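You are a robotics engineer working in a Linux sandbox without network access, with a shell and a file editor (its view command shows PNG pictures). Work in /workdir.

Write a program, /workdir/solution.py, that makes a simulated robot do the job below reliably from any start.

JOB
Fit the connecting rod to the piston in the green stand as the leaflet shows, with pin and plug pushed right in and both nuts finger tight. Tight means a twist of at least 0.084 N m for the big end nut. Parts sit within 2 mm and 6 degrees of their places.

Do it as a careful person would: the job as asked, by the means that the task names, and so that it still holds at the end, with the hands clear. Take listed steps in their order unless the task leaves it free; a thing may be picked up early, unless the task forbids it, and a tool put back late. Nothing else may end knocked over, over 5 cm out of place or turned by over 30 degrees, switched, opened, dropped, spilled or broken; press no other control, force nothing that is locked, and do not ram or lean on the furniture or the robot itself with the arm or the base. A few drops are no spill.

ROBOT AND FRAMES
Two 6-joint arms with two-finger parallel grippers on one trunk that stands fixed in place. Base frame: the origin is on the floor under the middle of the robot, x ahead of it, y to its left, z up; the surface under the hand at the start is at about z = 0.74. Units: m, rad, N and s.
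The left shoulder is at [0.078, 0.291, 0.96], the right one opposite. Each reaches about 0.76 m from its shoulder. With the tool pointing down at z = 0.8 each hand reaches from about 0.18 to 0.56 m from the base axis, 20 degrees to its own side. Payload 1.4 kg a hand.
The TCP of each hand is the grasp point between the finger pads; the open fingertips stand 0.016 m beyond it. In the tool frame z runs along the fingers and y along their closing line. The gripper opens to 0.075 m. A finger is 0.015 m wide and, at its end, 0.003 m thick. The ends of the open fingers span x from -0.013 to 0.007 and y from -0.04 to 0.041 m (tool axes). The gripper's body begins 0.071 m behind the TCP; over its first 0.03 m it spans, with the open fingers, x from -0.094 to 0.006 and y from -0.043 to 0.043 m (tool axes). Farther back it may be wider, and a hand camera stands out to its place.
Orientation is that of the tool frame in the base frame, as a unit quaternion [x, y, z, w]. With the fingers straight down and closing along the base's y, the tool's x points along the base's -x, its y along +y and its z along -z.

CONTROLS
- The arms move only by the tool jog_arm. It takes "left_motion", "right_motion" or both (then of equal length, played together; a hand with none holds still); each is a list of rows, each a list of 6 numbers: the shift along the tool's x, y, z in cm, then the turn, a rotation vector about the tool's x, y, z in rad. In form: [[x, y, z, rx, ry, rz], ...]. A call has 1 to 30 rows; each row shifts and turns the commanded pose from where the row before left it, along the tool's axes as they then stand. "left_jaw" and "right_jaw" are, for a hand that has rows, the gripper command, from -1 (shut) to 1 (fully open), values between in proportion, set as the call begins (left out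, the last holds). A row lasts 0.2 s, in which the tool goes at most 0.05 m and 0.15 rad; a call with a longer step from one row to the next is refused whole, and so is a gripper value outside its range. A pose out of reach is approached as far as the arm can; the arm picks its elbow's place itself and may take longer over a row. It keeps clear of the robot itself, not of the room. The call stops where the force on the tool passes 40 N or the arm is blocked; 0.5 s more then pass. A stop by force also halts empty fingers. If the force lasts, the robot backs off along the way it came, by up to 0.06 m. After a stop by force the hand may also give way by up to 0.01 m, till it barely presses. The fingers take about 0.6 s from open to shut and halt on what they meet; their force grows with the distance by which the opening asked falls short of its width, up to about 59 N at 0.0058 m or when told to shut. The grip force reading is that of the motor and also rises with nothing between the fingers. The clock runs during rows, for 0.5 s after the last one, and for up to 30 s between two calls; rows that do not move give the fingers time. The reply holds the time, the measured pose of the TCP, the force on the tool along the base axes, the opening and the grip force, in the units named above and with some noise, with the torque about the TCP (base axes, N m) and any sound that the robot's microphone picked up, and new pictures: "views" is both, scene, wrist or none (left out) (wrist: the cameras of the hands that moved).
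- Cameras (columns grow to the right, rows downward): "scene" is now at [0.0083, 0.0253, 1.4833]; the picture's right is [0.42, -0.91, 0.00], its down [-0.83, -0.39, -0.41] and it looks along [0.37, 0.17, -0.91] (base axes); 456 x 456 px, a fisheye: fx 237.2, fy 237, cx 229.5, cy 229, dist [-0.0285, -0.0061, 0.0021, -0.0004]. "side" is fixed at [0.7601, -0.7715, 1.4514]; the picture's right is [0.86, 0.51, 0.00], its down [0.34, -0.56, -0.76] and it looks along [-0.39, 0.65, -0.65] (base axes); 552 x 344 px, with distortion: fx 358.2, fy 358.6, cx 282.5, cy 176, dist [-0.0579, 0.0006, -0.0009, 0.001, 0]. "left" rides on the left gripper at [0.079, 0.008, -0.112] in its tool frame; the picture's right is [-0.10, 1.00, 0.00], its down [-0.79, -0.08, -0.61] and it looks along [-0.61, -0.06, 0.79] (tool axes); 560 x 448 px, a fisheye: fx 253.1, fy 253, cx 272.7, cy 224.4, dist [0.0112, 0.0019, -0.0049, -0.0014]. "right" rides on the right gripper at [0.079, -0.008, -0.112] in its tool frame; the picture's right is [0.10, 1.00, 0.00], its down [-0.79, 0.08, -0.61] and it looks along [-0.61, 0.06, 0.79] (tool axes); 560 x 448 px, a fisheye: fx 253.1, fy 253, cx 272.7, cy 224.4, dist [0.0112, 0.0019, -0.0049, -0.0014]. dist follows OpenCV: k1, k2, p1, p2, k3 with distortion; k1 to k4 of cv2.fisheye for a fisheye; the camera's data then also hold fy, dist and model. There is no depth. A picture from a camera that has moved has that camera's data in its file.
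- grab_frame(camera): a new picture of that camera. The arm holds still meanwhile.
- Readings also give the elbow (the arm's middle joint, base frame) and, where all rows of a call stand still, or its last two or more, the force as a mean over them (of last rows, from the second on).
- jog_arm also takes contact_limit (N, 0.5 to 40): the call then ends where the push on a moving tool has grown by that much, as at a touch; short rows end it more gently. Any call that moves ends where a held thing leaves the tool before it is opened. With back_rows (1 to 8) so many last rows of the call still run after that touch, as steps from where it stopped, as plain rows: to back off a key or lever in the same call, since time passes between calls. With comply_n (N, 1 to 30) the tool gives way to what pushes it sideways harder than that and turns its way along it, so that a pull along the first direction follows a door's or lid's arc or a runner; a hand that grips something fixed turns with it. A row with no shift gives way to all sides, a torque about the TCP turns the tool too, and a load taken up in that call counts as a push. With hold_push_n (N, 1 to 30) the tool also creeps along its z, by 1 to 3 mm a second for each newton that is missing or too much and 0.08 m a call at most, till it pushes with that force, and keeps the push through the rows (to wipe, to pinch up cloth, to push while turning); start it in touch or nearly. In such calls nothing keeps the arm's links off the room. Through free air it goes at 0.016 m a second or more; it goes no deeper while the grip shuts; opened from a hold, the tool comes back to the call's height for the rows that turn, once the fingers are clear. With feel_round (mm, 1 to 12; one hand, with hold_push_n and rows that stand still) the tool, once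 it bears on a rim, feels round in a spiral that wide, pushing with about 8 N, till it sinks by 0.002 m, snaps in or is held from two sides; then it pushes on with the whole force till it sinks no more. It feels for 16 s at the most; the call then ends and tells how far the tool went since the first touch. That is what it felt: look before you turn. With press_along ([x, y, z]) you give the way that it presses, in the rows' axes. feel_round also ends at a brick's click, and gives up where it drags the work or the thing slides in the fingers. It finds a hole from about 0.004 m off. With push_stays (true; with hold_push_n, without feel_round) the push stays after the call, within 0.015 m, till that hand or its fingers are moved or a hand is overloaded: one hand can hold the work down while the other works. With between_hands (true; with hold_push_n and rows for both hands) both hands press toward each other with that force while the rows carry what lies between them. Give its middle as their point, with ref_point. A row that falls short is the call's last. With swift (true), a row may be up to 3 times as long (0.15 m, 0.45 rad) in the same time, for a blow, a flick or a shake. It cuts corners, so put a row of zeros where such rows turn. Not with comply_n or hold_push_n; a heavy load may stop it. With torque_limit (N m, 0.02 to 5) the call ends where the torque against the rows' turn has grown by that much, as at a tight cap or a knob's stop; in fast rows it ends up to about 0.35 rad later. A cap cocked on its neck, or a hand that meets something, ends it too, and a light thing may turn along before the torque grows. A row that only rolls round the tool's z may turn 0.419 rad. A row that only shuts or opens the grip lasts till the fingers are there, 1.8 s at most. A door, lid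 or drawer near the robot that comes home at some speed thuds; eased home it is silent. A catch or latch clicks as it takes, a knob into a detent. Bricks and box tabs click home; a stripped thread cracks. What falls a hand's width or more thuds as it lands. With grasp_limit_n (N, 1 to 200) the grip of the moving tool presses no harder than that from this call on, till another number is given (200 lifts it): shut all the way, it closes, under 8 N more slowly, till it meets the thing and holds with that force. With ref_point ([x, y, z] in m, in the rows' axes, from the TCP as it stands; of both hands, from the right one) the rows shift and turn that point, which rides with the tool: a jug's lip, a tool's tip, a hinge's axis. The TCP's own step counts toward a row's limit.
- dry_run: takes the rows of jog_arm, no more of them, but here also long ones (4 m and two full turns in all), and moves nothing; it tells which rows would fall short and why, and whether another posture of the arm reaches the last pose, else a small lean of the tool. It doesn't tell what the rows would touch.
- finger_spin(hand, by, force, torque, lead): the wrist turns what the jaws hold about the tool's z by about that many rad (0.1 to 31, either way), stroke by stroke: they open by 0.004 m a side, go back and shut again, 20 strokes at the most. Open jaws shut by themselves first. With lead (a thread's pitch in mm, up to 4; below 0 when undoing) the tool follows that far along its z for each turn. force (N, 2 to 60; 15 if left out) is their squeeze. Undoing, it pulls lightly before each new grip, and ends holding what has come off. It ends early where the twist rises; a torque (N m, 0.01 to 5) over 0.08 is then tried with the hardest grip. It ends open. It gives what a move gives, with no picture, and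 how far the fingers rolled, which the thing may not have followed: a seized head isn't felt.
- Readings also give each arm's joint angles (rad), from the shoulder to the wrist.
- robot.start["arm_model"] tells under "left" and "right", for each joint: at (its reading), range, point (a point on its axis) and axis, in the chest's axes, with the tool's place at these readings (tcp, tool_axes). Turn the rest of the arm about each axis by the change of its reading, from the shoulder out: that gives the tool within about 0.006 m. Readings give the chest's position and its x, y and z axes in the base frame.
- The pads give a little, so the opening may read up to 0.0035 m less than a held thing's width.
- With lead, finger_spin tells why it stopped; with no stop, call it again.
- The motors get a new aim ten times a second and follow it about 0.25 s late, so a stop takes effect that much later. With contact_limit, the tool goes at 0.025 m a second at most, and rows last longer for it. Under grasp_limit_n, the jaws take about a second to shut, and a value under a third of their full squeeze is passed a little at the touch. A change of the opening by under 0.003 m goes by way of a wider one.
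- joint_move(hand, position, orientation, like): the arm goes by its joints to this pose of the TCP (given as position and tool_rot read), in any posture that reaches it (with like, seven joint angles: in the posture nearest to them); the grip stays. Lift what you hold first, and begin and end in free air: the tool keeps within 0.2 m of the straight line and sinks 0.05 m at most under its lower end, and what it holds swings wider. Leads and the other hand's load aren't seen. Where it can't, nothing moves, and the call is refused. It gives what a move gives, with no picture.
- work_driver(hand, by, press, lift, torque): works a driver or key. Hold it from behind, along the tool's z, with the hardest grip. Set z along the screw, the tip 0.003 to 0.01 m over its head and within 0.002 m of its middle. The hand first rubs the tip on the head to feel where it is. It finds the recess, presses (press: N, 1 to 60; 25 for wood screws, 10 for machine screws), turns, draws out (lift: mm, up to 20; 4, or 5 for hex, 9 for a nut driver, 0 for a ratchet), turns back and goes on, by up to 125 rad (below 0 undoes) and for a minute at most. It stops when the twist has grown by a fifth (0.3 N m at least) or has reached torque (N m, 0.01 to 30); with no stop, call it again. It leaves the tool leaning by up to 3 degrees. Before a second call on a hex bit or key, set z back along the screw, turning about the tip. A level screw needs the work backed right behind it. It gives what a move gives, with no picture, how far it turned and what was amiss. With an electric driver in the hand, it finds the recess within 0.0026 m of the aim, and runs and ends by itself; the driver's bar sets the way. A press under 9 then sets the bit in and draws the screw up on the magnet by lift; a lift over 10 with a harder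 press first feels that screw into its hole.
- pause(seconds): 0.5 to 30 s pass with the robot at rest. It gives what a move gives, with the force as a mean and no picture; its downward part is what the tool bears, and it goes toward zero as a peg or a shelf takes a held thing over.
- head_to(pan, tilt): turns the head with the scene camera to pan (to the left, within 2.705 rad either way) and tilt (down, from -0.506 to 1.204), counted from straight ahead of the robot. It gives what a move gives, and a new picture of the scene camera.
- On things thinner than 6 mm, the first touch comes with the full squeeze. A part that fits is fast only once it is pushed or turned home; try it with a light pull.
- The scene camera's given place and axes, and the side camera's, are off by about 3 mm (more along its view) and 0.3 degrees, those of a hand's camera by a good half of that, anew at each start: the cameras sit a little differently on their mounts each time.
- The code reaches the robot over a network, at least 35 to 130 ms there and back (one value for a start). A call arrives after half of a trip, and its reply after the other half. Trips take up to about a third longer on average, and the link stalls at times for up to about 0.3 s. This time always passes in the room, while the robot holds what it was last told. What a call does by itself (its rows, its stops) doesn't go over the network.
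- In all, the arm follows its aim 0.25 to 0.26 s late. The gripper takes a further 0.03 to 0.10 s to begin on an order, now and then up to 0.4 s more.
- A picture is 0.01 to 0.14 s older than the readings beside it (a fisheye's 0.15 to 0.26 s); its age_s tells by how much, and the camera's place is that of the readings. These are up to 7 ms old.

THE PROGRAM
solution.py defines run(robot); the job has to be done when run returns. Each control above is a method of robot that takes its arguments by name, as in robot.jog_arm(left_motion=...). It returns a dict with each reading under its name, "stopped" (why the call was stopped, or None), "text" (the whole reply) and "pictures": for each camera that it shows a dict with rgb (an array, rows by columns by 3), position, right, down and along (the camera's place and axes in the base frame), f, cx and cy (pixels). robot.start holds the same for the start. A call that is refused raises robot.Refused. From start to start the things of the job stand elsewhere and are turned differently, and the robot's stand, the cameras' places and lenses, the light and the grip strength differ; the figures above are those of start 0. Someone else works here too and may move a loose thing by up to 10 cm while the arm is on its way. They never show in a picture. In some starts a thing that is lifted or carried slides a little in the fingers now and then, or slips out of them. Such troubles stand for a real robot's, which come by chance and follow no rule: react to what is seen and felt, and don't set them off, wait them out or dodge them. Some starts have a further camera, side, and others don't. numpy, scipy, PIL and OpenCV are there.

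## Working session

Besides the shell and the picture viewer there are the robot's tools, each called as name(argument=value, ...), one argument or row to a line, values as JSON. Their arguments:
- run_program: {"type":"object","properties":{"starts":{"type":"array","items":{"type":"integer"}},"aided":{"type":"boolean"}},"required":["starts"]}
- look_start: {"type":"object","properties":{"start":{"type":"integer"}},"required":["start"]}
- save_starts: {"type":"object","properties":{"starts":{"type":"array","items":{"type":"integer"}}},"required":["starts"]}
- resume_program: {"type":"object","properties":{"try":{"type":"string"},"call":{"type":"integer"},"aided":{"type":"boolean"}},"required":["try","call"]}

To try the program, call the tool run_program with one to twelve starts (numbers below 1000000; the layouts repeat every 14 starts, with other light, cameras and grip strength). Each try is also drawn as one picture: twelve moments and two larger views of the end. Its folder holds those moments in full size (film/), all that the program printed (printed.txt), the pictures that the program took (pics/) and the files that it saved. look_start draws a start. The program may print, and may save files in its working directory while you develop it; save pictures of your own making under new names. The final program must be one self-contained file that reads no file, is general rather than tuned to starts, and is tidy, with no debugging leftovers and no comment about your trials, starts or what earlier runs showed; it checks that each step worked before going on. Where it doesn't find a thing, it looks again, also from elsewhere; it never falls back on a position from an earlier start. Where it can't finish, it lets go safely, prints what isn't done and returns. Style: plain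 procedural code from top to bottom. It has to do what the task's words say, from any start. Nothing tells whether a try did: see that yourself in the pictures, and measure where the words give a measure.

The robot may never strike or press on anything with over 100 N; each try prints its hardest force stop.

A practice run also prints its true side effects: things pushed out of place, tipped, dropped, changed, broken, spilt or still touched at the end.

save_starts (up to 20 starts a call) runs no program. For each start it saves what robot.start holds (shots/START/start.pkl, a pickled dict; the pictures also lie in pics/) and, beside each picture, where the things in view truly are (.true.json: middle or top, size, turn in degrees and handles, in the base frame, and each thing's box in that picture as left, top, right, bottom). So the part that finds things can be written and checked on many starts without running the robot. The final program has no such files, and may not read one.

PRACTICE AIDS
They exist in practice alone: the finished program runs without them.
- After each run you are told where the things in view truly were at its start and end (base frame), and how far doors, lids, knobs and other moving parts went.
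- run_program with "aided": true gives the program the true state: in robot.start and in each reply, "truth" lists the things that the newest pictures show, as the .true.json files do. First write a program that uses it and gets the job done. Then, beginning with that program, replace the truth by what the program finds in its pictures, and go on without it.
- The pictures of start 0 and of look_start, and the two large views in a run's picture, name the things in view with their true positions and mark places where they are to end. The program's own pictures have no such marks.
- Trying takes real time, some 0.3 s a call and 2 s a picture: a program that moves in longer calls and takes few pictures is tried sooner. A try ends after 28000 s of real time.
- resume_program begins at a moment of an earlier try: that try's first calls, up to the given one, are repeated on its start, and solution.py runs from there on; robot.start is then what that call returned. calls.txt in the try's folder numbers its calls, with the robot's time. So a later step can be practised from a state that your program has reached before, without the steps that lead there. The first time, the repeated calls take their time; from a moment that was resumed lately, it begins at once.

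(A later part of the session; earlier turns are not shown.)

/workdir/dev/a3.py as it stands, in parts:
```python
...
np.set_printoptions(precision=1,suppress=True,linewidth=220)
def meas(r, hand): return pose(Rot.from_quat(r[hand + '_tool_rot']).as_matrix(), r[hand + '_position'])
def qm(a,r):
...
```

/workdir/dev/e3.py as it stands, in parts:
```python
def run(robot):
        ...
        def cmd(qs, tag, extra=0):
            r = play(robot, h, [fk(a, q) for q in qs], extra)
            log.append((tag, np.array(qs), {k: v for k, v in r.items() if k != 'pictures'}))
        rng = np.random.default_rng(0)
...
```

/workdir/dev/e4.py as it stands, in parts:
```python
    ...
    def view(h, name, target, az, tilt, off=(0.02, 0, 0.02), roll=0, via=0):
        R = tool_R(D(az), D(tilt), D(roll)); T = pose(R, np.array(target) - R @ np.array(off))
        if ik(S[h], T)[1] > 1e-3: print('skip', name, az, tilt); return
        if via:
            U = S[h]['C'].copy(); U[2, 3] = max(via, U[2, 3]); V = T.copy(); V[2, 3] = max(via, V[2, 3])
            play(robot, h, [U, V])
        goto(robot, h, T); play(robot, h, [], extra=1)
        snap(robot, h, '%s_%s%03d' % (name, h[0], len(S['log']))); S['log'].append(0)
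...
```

View /workdir/v/a.png

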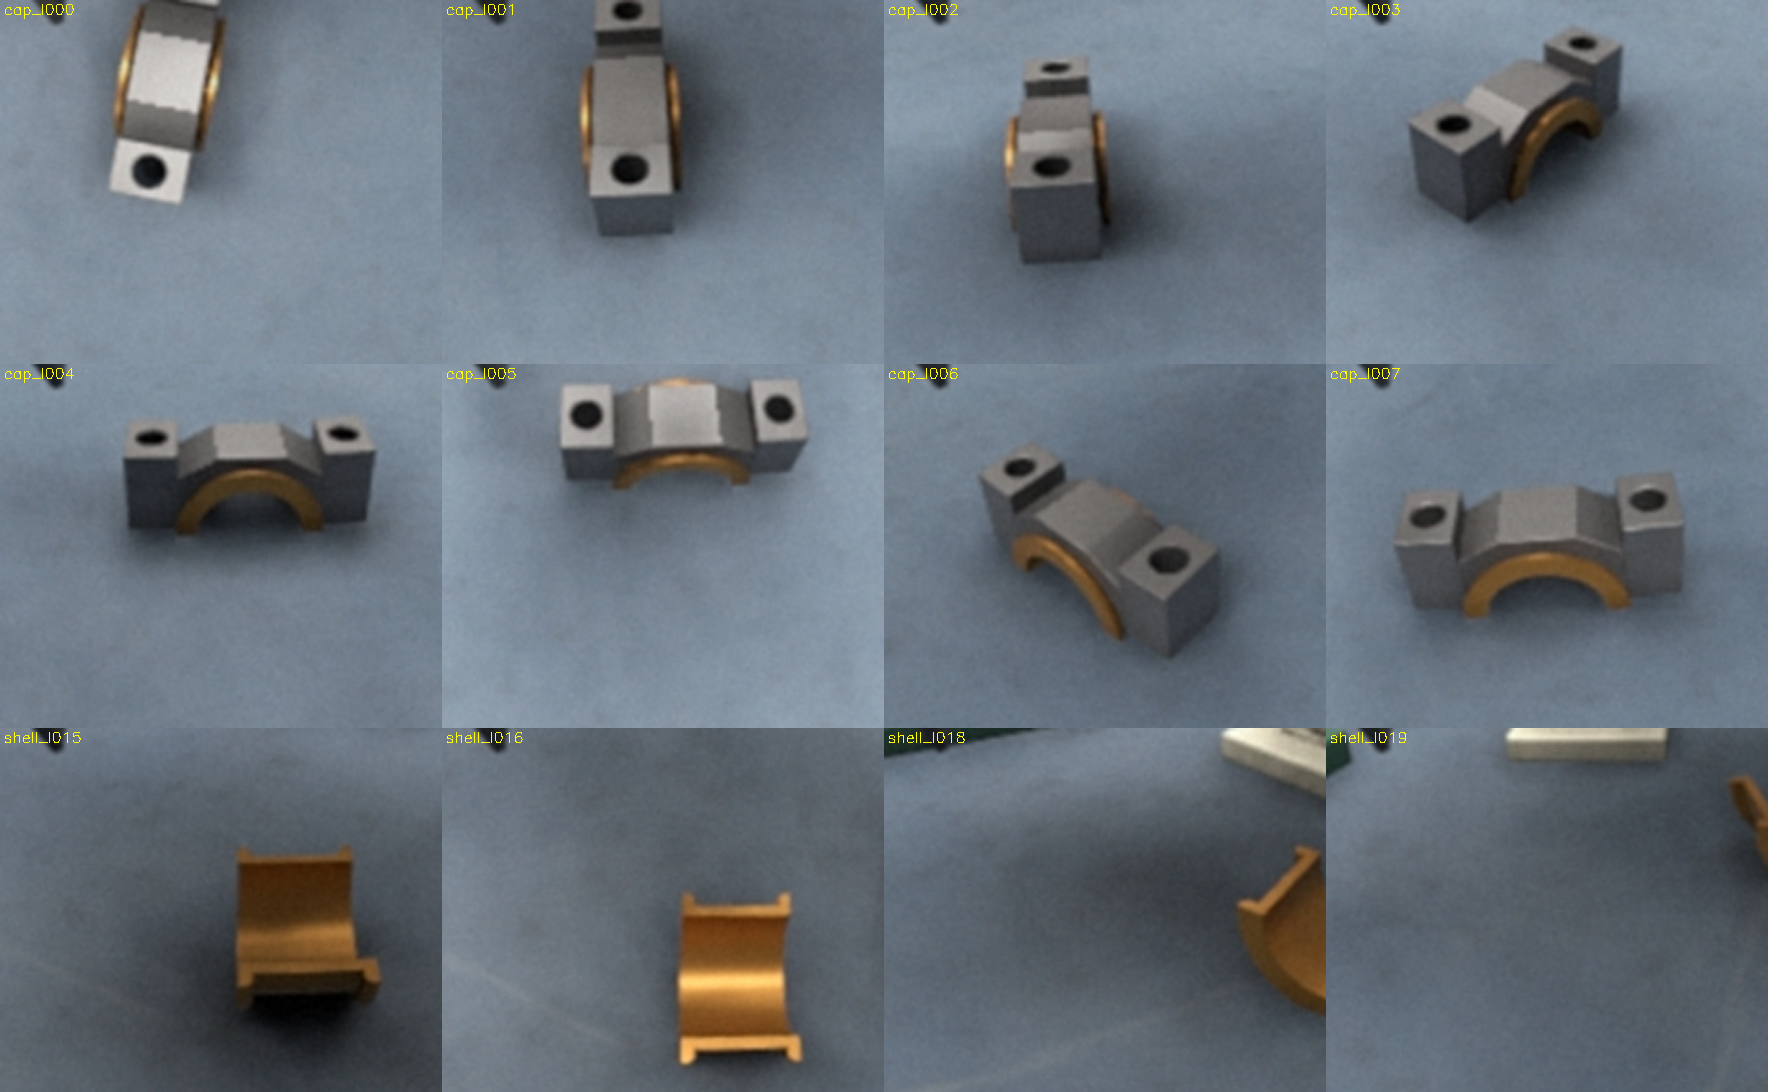

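View /workdir/v/b.png

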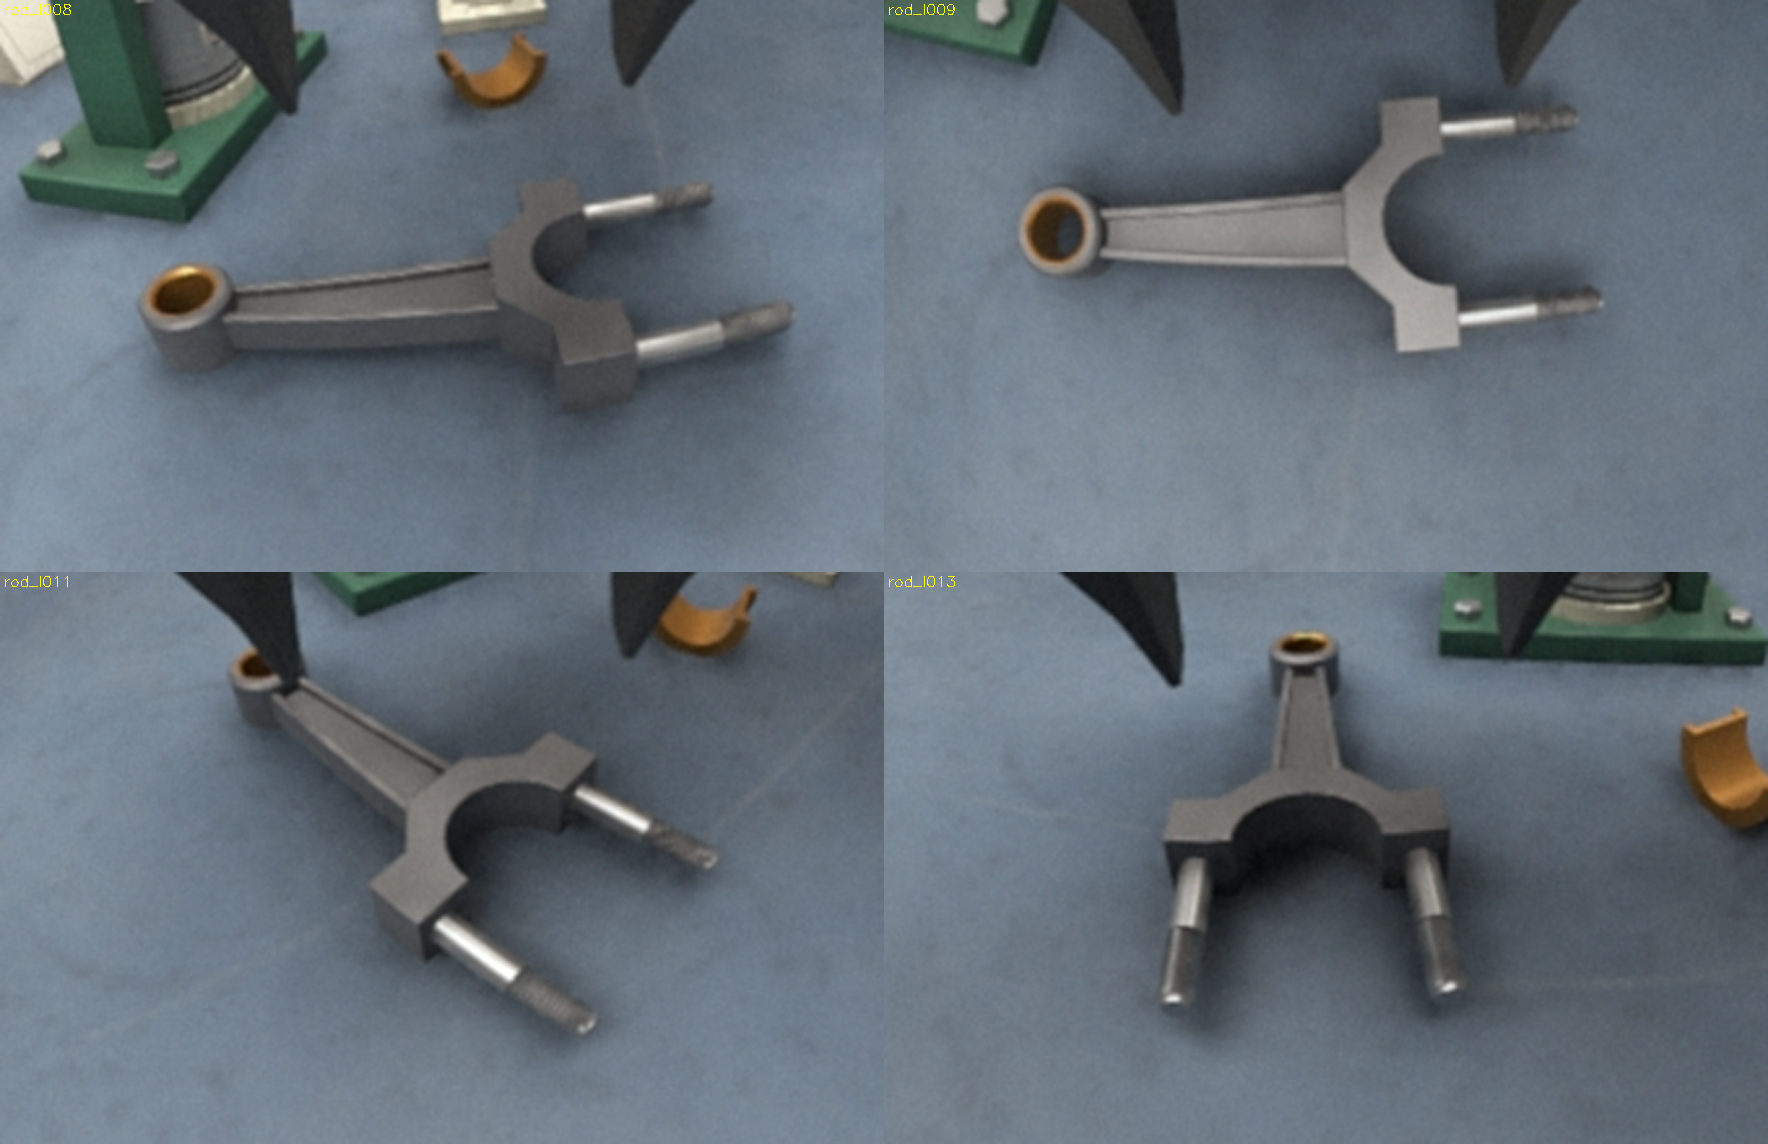

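View /workdir/v/c.png

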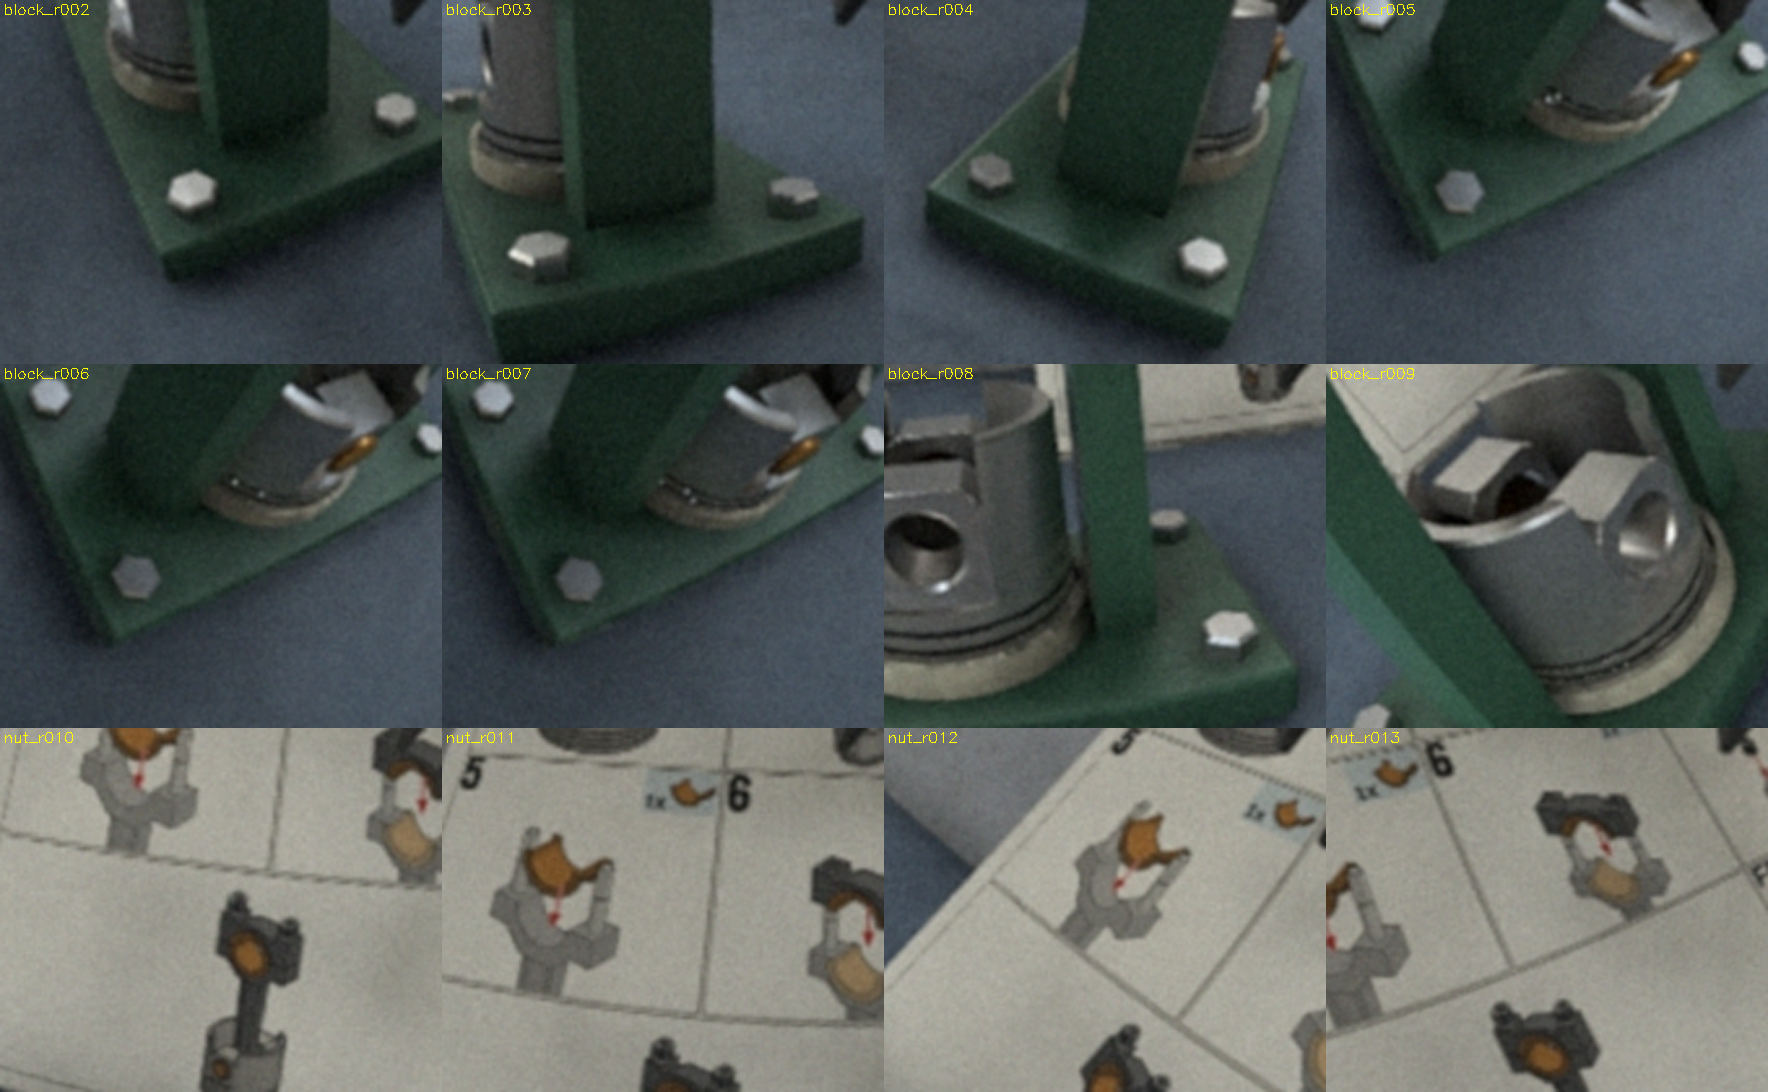

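```bash
mkdir -p /workdir/src; cd /workdir/src; cat > 10_math.py <<'EOF'
import itertools

import cv2
import numpy as np
from scipy.spatial.transform import Rotation

HANDS = ("left", "right")
MM = 0.001
DEG = np.pi / 180
BENCH = 0.74
EX, EY, EZ = np.eye(3)


# ---------------------------------------------------------------- poses

def unit(v):
    v = np.asarray(v, float)
    return v / (np.linalg.norm(v, axis=-1, keepdims=True) + 1e-12)


def norm(v):
    return np.linalg.norm(v, axis=-1)


def rot(vector):
    return cv2.Rodrigues(np.array(vector, float))[0]


def rotvec(R):
    return Rotation.from_matrix(R).as_rotvec()


def pose(R=np.eye(3), p=(0, 0, 0)):
    T = np.eye(4)
    T[:3, :3], T[:3, 3] = R, p
    return T


def shift(p):
    return pose(p=p)


def turn(vector, about=np.zeros(3)):
    R = rot(vector)
    return pose(R, about - R @ about)


def inv(T):
    return pose(T[:3, :3].T, -T[:3, :3].T @ T[:3, 3])


def apply(T, points):
    return np.asarray(points) @ T[:3, :3].T + T[:3, 3]


def square(M):
    """The rotation nearest to M."""
    u, _, vt = np.linalg.svd(M)
    return u @ vt


def nudge(T, d):
    """T shifted by d[:3] and turned by d[3:] about its own origin, both in base axes."""
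    return pose(rot(d[3:]) @ T[:3, :3], T[:3, 3] + d[:3])


def between(A, B):
    """The d for which nudge(A, d) is B."""
    return np.r_[B[:3, 3] - A[:3, 3], rotvec(B[:3, :3] @ A[:3, :3].T)]


def blend(A, B, share):
    return nudge(A, share * between(A, B))


def tool_axes(heading, lean, roll=0.0):
    """Fingers that lean from straight down toward a heading; the camera trails below them."""
    return rot(EZ * heading) @ rot(-EY * lean) @ np.diag([-1.0, 1, -1]) @ rot(EZ * roll)


EOF
cat > 20_mesh.py <<'EOF'
# ---------------------------------------------------------------- meshes

def loft(rings, paint, closed=False):
    """A solid whose skin runs through a row of equal polygons (mm): its triangles and its edges."""
    rings = np.asarray(rings, float) * MM
    n, m = rings.shape[:2]
    corners = rings.reshape(-1, 3)
    faces = [[i * m + j, i * m + (j + 1) % m, (i + 1) % n * m + (j + 1) % m, (i + 1) % n * m + j]
             for i in range(n if closed else n - 1) for j in range(m)]
    if not closed:
        faces += [list(range(m))[::-1], list(range((n - 1) * m, n * m))]
    owner = np.array([k for k, f in enumerate(faces) for _ in f[2:]])
    tri = corners[[[f[0], f[i], f[i + 1]] for f in faces for i in range(1, len(f) - 1)]]
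    area = np.cross(tri[:, 1] - tri[:, 0], tri[:, 2] - tri[:, 0]) * np.sign(np.linalg.det(tri).sum())
    normal = np.zeros((len(faces), 3))
    np.add.at(normal, owner, area / MM ** 2)
    normal = unit(normal)
    sides = {}
    for k, f in enumerate(faces):
        for a, b in zip(f, f[1:] + f[:1]):
            sides.setdefault((min(a, b), max(a, b)), []).append(k)
    return dict(tri=tri, normal=normal[owner], sign=np.sign((area * normal[owner]).sum(1)),
                tri_paint=np.full(len(tri), paint), edge=corners[list(sides)],
                flanks=normal[list(sides.values())], paint=np.full(len(sides), paint))


def join(*solids):
    return {key: np.concatenate([s[key] for s in solids]) for key in solids[0]}


def placed(solid, T):
    return dict(solid, tri=apply(T, solid["tri"]), edge=apply(T, solid["edge"]),
                normal=solid["normal"] @ T[:3, :3].T, flanks=solid["flanks"] @ T[:3, :3].T)


def plate(outline, x0, x1, paint):
    """An outline in y and z, drawn out along x."""
    return loft([[(x, y, z) for y, z in outline] for x in (x0, x1)], paint)


def cuboid(x, y, z, paint):
    return plate([(y[0], z[0]), (y[1], z[0]), (y[1], z[1]), (y[0], z[1])], *x, paint)


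def round_z(profile, paint, at=(0, 0), n=24):
    """A profile in radius and z, turned about an upright axis."""
    return loft([[(at[0] + r * np.cos(a), at[1] + r * np.sin(a), z) for r, z in profile]
                 for a in np.arange(n) * 2 * np.pi / n], paint, closed=True)


def round_x(profile, paint, half=0):
    """A profile in radius and x, turned about x: all round, or its upper (1) or lower (-1) half."""
    angles = np.linspace(0, half * np.pi, 17) if half else np.arange(24) * np.pi / 12
    return loft([[(x, r * np.cos(a), r * np.sin(a)) for r, x in profile] for a in angles], paint, closed=not half)


def tube(inner, outer, start, end):
    return [(inner, start), (outer, start), (outer, end), (inner, end)]


def hexagon(flats, z0, z1, paint, at=(0, 0), phase=0.0):
    r = flats / np.sqrt(3)
    return loft([[(at[0] + r * np.cos(a), at[1] + r * np.sin(a), z) for a in phase + np.arange(6) * np.pi / 3]
                 for z in (z0, z1)], paint)


def mirrored(half):
    return half + [(-y, z) for y, z in half[::-1]]


EOF
cat > 40_vision.py <<'EOF'
# ---------------------------------------------------------------- cameras

def make_view(picture, camera_pose):
    """A picture with the pose of its camera; 'masks' lists meshes that hide things in it."""
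    image = picture["rgb"].astype(np.float32)
    fine = image - cv2.GaussianBlur(image, (0, 0), 1.5)
    grain = 1.5 * np.median(np.abs(fine[image.sum(2) > 60]))
    return dict(image=image, grain=max(grain, 0.7), T=camera_pose, masks=[], dist=np.array(picture["dist"]),
                focal=np.array([picture["f"], picture["fy"]]), centre=np.array([picture["cx"], picture["cy"]]))


def stated_pose(picture):
    return pose(square(np.array([picture["right"], picture["down"], picture["along"]]).T), picture["position"])


def fisheye(view, angle):
    k, a2 = view["dist"], angle ** 2
    return 1 + a2 * (k[0] + a2 * (k[1] + a2 * (k[2] + a2 * k[3])))


def project(view, points):
    p = (points - view["T"][:3, 3]) @ view["T"][:3, :3]
    r = np.hypot(p[..., 0], p[..., 1]) + 1e-12
    angle = np.minimum(np.arctan2(r, p[..., 2]), 1.4)
    return p[..., :2] * (angle * fisheye(view, angle) / r)[..., None] * view["focal"] + view["centre"]


def rays(view, pixels):
    d = (pixels - view["centre"]) / view["focal"]
    angle = r = np.minimum(norm(d), 1.3)
    for _ in range(4):
        angle = r / fisheye(view, angle)
    local = np.concatenate([unit(d) * np.sin(angle)[..., None], np.cos(angle)[..., None]], -1)
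    return local @ view["T"][:3, :3].T


def on_level(view, pixels, z):
    """Where the pixels' rays meet a level plane."""
    d, eye = rays(view, pixels), view["T"][:3, 3]
    return eye + d * ((z - eye[2]) / np.minimum(d[..., 2], -1e-3))[..., None]


def in_frame(view, pixels, border=4):
    size = np.array(view["image"].shape[1::-1])
    inside = ((pixels > border) & (pixels < size - 1 - border)).all(-1)
    return inside & (norm((pixels - view["centre"]) / view["focal"]) < 1.04)


def lookup(image, pixels):
    pixels = pixels.astype(np.float32)
    return cv2.remap(image, pixels[..., 0], pixels[..., 1], cv2.INTER_LINEAR, borderMode=cv2.BORDER_REPLICATE)


# ---------------------------------------------------------------- fitting meshes to the edges in pictures

def hidden(eye, points, solid, slack=0.4 * MM):
    """Which points the solid hides from the eye."""
    corners = solid["tri"] - eye
    volume = np.linalg.det(corners)
    front = ((corners[:, 0] * solid["normal"]).sum(1) < 0) & (np.abs(volume) > 1e-13)
    corners = corners[front]
    dual = np.cross(corners[:, [1, 2, 0]], corners[:, [2, 0, 1]]) / volume[front, None, None]
    sight = points - eye
    sight = (sight - slack * unit(sight)).T
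    a, b, c = (dual[:, i] @ sight for i in range(3))
    return solid["sign"][front] @ ((a > 0) & (b > 0) & (c > 0) & (a + b + c > 1)) > 0


def edge_samples(view, solid, masks=(), spacing=3.0):
    """Points on the visible edges of a placed solid, with each edge's outward normal in the picture."""
    eye = view["T"][:3, 3]
    facing = np.einsum("efk,ek->ef", solid["flanks"], eye - solid["edge"].mean(1)) > 0
    rim = facing[:, 0] != facing[:, 1]
    crease = facing.all(1) & ((solid["flanks"][:, 0] * solid["flanks"][:, 1]).sum(1) < 0.85)
    chosen = np.flatnonzero((rim | crease) & (solid["paint"] != UNSEEN))
    ends = project(view, solid["edge"][chosen])
    length = norm(ends[:, 1] - ends[:, 0]) + 1e-6
    run = np.cumsum(length)
    marks = np.arange(spacing / 2, run[-1], spacing)
    which = np.searchsorted(run, marks)
    index, share = chosen[which], 1 - (run[which] - marks) / length[which]
    a, b = solid["edge"][index, 0], solid["edge"][index, 1]
    point = a + share[:, None] * (b - a)
    lifted = point + 0.05 * MM * unit(solid["flanks"][index].sum(1))
    pixel = project(view, point)
    normal = unit(project(view, point + 0.1 * MM * unit(b - a)) - pixel)[:, ::-1] * [1, -1]
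    normal *= np.where(((project(view, lifted) - pixel) * normal).sum(1) < 0, -1, 1)[:, None]
    keep = in_frame(view, pixel)
    for other in (solid, *masks, *view["masks"]):
        keep[keep] = ~hidden(eye, lifted[keep], other)
    found = dict(point=point, pixel=pixel, normal=normal, rim=rim[index], paint=solid["paint"][index],
                 index=index, share=share)
    return {key: value[keep] for key, value in found.items()}


def edge_offsets(view, samples, reach):
    """For each sample, how far along its normal the picture has an edge, and how clear that is (0 to 1)."""
    normal, step = samples["normal"], 0.5
    offsets = np.arange(-reach - 1.5, reach + 1.6, step)
    line = samples["pixel"][:, None] + offsets[:, None] * normal[:, None]
    tangent = (normal[:, ::-1] * [1, -1])[:, None]
    profile = sum(lookup(view["image"], line + side * tangent) for side in (-1.2, 0, 1.2)) / 3
    slope = profile[:, 3:] - profile[:, :-3]
    grey = slope.mean(2, keepdims=True)
    slope = np.sqrt(grey[..., 0] ** 2 + 3 * ((slope - grey) ** 2).mean(2))
    before, here, after = slope[:, :-2], slope[:, 1:-1], slope[:, 2:]
    offsets = (offsets[3:] + offsets[:-3])[1:-1] / 2
    clear = here ** 2 / (here ** 2 + (2 + 2 * view["grain"]) ** 2)
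    merit = ((here >= before) & (here > after)) * clear * here ** 0.3 * np.exp(-(offsets / reach) ** 2)
    best = (np.arange(len(merit)), merit.argmax(1))
    peak = 0.5 * (after - before)[best] / np.maximum((2 * here - before - after)[best], 1e-6)
    return offsets[best[1]] + step * np.clip(peak, -0.5, 0.5), clear[best] ** 2 * (merit[best] > 0)


def crowded(samples):
    """Samples with another edge so near that the picture blurs the two into one."""
    apart = samples["pixel"][None] - samples["pixel"][:, None]
    normal = samples["normal"]
    across = np.abs((apart * normal[:, None]).sum(2))
    return ((across > 0.6) & (across < 2.8) & (norm(apart) < 3.2) & (np.abs(normal @ normal.T) > 0.9)).any(1)


def pixel_rates(view, samples, about):
    """How far each sample moves along its normal (px) as its solid is nudged about a point."""
    point, normal = samples["point"], samples["normal"]
    rate = np.stack([((project(view, point + 1e-5 * e) - samples["pixel"]) * normal).sum(1) for e in np.eye(3)], 1)
    return np.hstack([rate, np.cross(point - about, rate)]) / 1e-5


EOF
cat > ../dev/shapes.py <<'EOF'
STEEL, COPPER, GREEN, BLACK, CREAM, UNSEEN = range(6)
PAR = dict(
 stand=dict(bx=42,by=70,bz=12,px=15,py0=34,py1=48,pz=132,sx=10,ox=14,sy=27,sz0=112,sz1=118,cz=132,hx=30,hy=58,hf=10,hz=16,rr=33,rz=20,pr=30,ptop=68,pin=26,bore=42,br=9.2,fx=28,box=10,boy=10,boz=56,cut=12),
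 rod=dict(L=108,w=33,t=9.5,sh=16,a=20,b=10,c=26,r=17,w0=6.5,w1=9.5,ts=7,er=11.5,et=9,eb=8.5,sy=25.5,sr=4,sl=38,s1=21,tr=3.8),
 cap=dict(w=33,t=9.5,h=22,a=19,b=17,c=9,top=24,ri=14.5,rf=20,f1=12.5,hy=25.5,hr=4.4),
 shell=dict(ri=14.5,ro=17,rf=20,f0=10,f1=12.5))
def arc(r, z, sgn, n=16):
    return [(-r*np.cos(a), z+sgn*r*np.sin(a)) for a in np.linspace(0,np.pi,n+1)]
def m_rod(L,w,t,sh,a,b,c,r,w0,w1,ts,er,et,eb,sy,sr,sl,s1,tr):
    return join(plate(mirrored([(w,L),(w,L-sh),(a,L-sh),(b,L-c)])+arc(r,L,-1),-t,t,STEEL),
        plate(mirrored([(w0,9),(w1,L-c+.01)]),-ts,ts,STEEL), round_x([(eb,-et),(er-.7,-et),(er,-et+.7),(er,et-.7),(er-.7,et),(eb,et)],STEEL),
        *[round_z([(.01,L),(sr,L),(sr,L+s1),(tr,L+s1+1),(tr,L+sl-1.2),(tr-1.2,L+sl),(.01,L+sl)],STEEL,(0,s*sy),16) for s in (1,-1)])
def m_shell(ri,ro,rf,f0,f1,half=-1):
    return round_x([(ri,-f1),(rf,-f1),(rf,-f0),(ro,-f0),(ro,f0),(rf,f0),(rf,f1),(ri,f1)],COPPER,half)
def m_cap(w,t,h,a,b,c,top,ri,rf,f1,hy,hr):
    return join(plate(mirrored([(w,0),(w,h),(a,h),(a,b),(c,top)])+arc(16.5,0,1),-t,t,STEEL), m_shell(ri,17,rf,t,f1,1),
        *[round_z([(.01,h-1),(hr,h-1),(hr,h+.01),(.01,h+.01)],STEEL,(0,s*hy),16) for s in (1,-1)])
def m_stand(bx,by,bz,px,py0,py1,pz,sx,ox,sy,sz0,sz1,cz,hx,hy,hf,hz,rr,rz,pr,ptop,pin,bore,br,fx,box,boy,boz,cut):
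    P=[cuboid((-bx,bx),(-by,by),(0,bz),GREEN), round_z(tube(pr-1,rr,bz,rz),CREAM,n=40)]
    for s in (1,-1):
        P.append(cuboid((-px,px),(s*py0,s*py1),(bz,pz),GREEN))
        U=[(ox,sz0),(ox,cz),(sx+2,cz),(sx,cz-4),(sx,sz1)]
        P.append(loft([[(x,s*y,z) for x,z in mirrored(U)] for y in (sy,py0)],STEEL))
        P+=[hexagon(hf,bz,hz,STEEL,(k*hx,s*hy),np.pi/6) for k in (1,-1)]
        a0,a1=np.arcsin(cut/pr),np.arcsin(cut/pin)
        ring=[(pr*np.cos(a),s*pr*np.sin(a)) for a in np.linspace(a0,np.pi-a0,18)]+[(pin*np.cos(a),s*pin*np.sin(a)) for a in np.linspace(np.pi-a1,a1,18)]
        P.append(loft([[(x,y,z) for x,y in ring] for z in (boz-3,ptop)],STEEL))
        P.append(cuboid((s*box,s*(fx-.02)),(-boy,boy),(bore,boz),STEEL))
    ring=[(np.clip(pr*np.cos(a),-fx,fx),pr*np.sin(a)) for a in np.arange(48)*np.pi/24]
    body=loft([[(x,y,z) for x,y in ring] for z in (14,boz-2.9)],STEEL)
    P.append(body)
    P.append(placed(round_x(tube(.01,br,-fx-.02,-fx+1),STEEL),shift((0,0,bore*MM))))
    M=join(*P)
    z=M['edge'][:,:,2]/MM
    M['paint']=np.where((np.abs(z-(boz-3))<.2).all(1),UNSEEN,M['paint'])
    return M
MK=dict(stand=m_stand,rod=m_rod,cap=m_cap,shell=m_shell)
EOF
cat > ../dev/vt.py <<'EOF'
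import pickle,glob,json,os,sys,time
for f in ('../src/10_math.py','../src/20_mesh.py','../dev/shapes.py','../src/40_vision.py'):
    exec(open(os.path.join(os.path.dirname(os.path.abspath(__file__)),f)).read())
np.set_printoptions(precision=2,suppress=True,linewidth=200)
if os.path.exists('/workdir/dev/par.json'):
    for k,v in json.load(open('/workdir/dev/par.json')).items():
        if k in PAR: PAR[k].update({a:b for a,b in v.items() if a in PAR[k]})
def load(f):
    d=pickle.load(open(f,'rb')); (cam,p),=d['pictures'].items()
    v=make_view(p,stated_pose(p)); v['cam']=cam; v['r']=d['prev']; v['name']=f; v['stated']=v['T'].copy()
    return v
def draw(view,solids,sc=3,box=None,size=None,flip=True):
    S=[edge_samples(view,s,[o for o in solids if o is not s],spacing=1.5) for s in solids]
    px=np.vstack([s['pixel'] for s in S])
    if box is None:
        if len(px)==0: px=np.array([[0,0],[559,447.]])
        lo=px.min(0)-12;hi=px.max(0)+12
    else: lo,hi=np.array(box[:2],float),np.array(box[2:],float)
    if size is not None:
        sc=min(size[0]/(hi-lo)[0],size[1]/(hi-lo)[1]); lo=(lo+hi)/2-np.array(size)/2/sc
    else: size=((hi-lo)*sc).astype(int)
    A=np.array([[sc,0,-lo[0]*sc],[0,sc,-lo[1]*sc]])
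    im=np.clip(view['image']*min(2.5,120/np.median(view['image'][60:180,150:400])),0,255)
    im=cv2.warpAffine(im[:,:,::-1].astype(np.uint8),A,tuple(int(x) for x in size),flags=cv2.INTER_CUBIC)
    for s,c in zip(S,itertools.cycle([(0,0,255),(0,255,255),(255,0,255),(255,255,0)])):
        for p in (s['pixel']-lo)*sc: cv2.circle(im,tuple(np.round(p*16).astype(int)),10,c,-1,cv2.LINE_AA,4)
    return np.ascontiguousarray(im[::-1,::-1]) if flip else im
def sheet(ims,cols,out='a'):
    H=max(i.shape[0] for i in ims);W=max(i.shape[1] for i in ims)
    ims=[np.pad(i,((0,H-i.shape[0]),(0,W-i.shape[1]),(0,0))) for i in ims]
    while len(ims)%cols: ims.append(np.zeros_like(ims[0]))
    cv2.imwrite('/workdir/v/'+out+'.png',np.vstack([np.hstack(ims[i:i+cols]) for i in range(0,len(ims),cols)]))
EOF
cd ../dev; python3 -c "
from vt import *
t=time.time()
M=placed(m_stand(**PAR['stand']),shift((.57,0,.74))); print(len(M['tri']),time.time()-t)
fs=['../runs/002_start0/stand%d.pkl'%i for i in (0,1,4)]
sheet([draw(load(f),[M],size=(600,700)) for f in fs],3)
v=load(fs[0]);t=time.time();s=edge_samples(v,M);print(len(s['point']),time.time()-t,v['grain'])
"
```

```text
1192 0.007451772689819336
680 0.004622220993041992 1.4766312
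```

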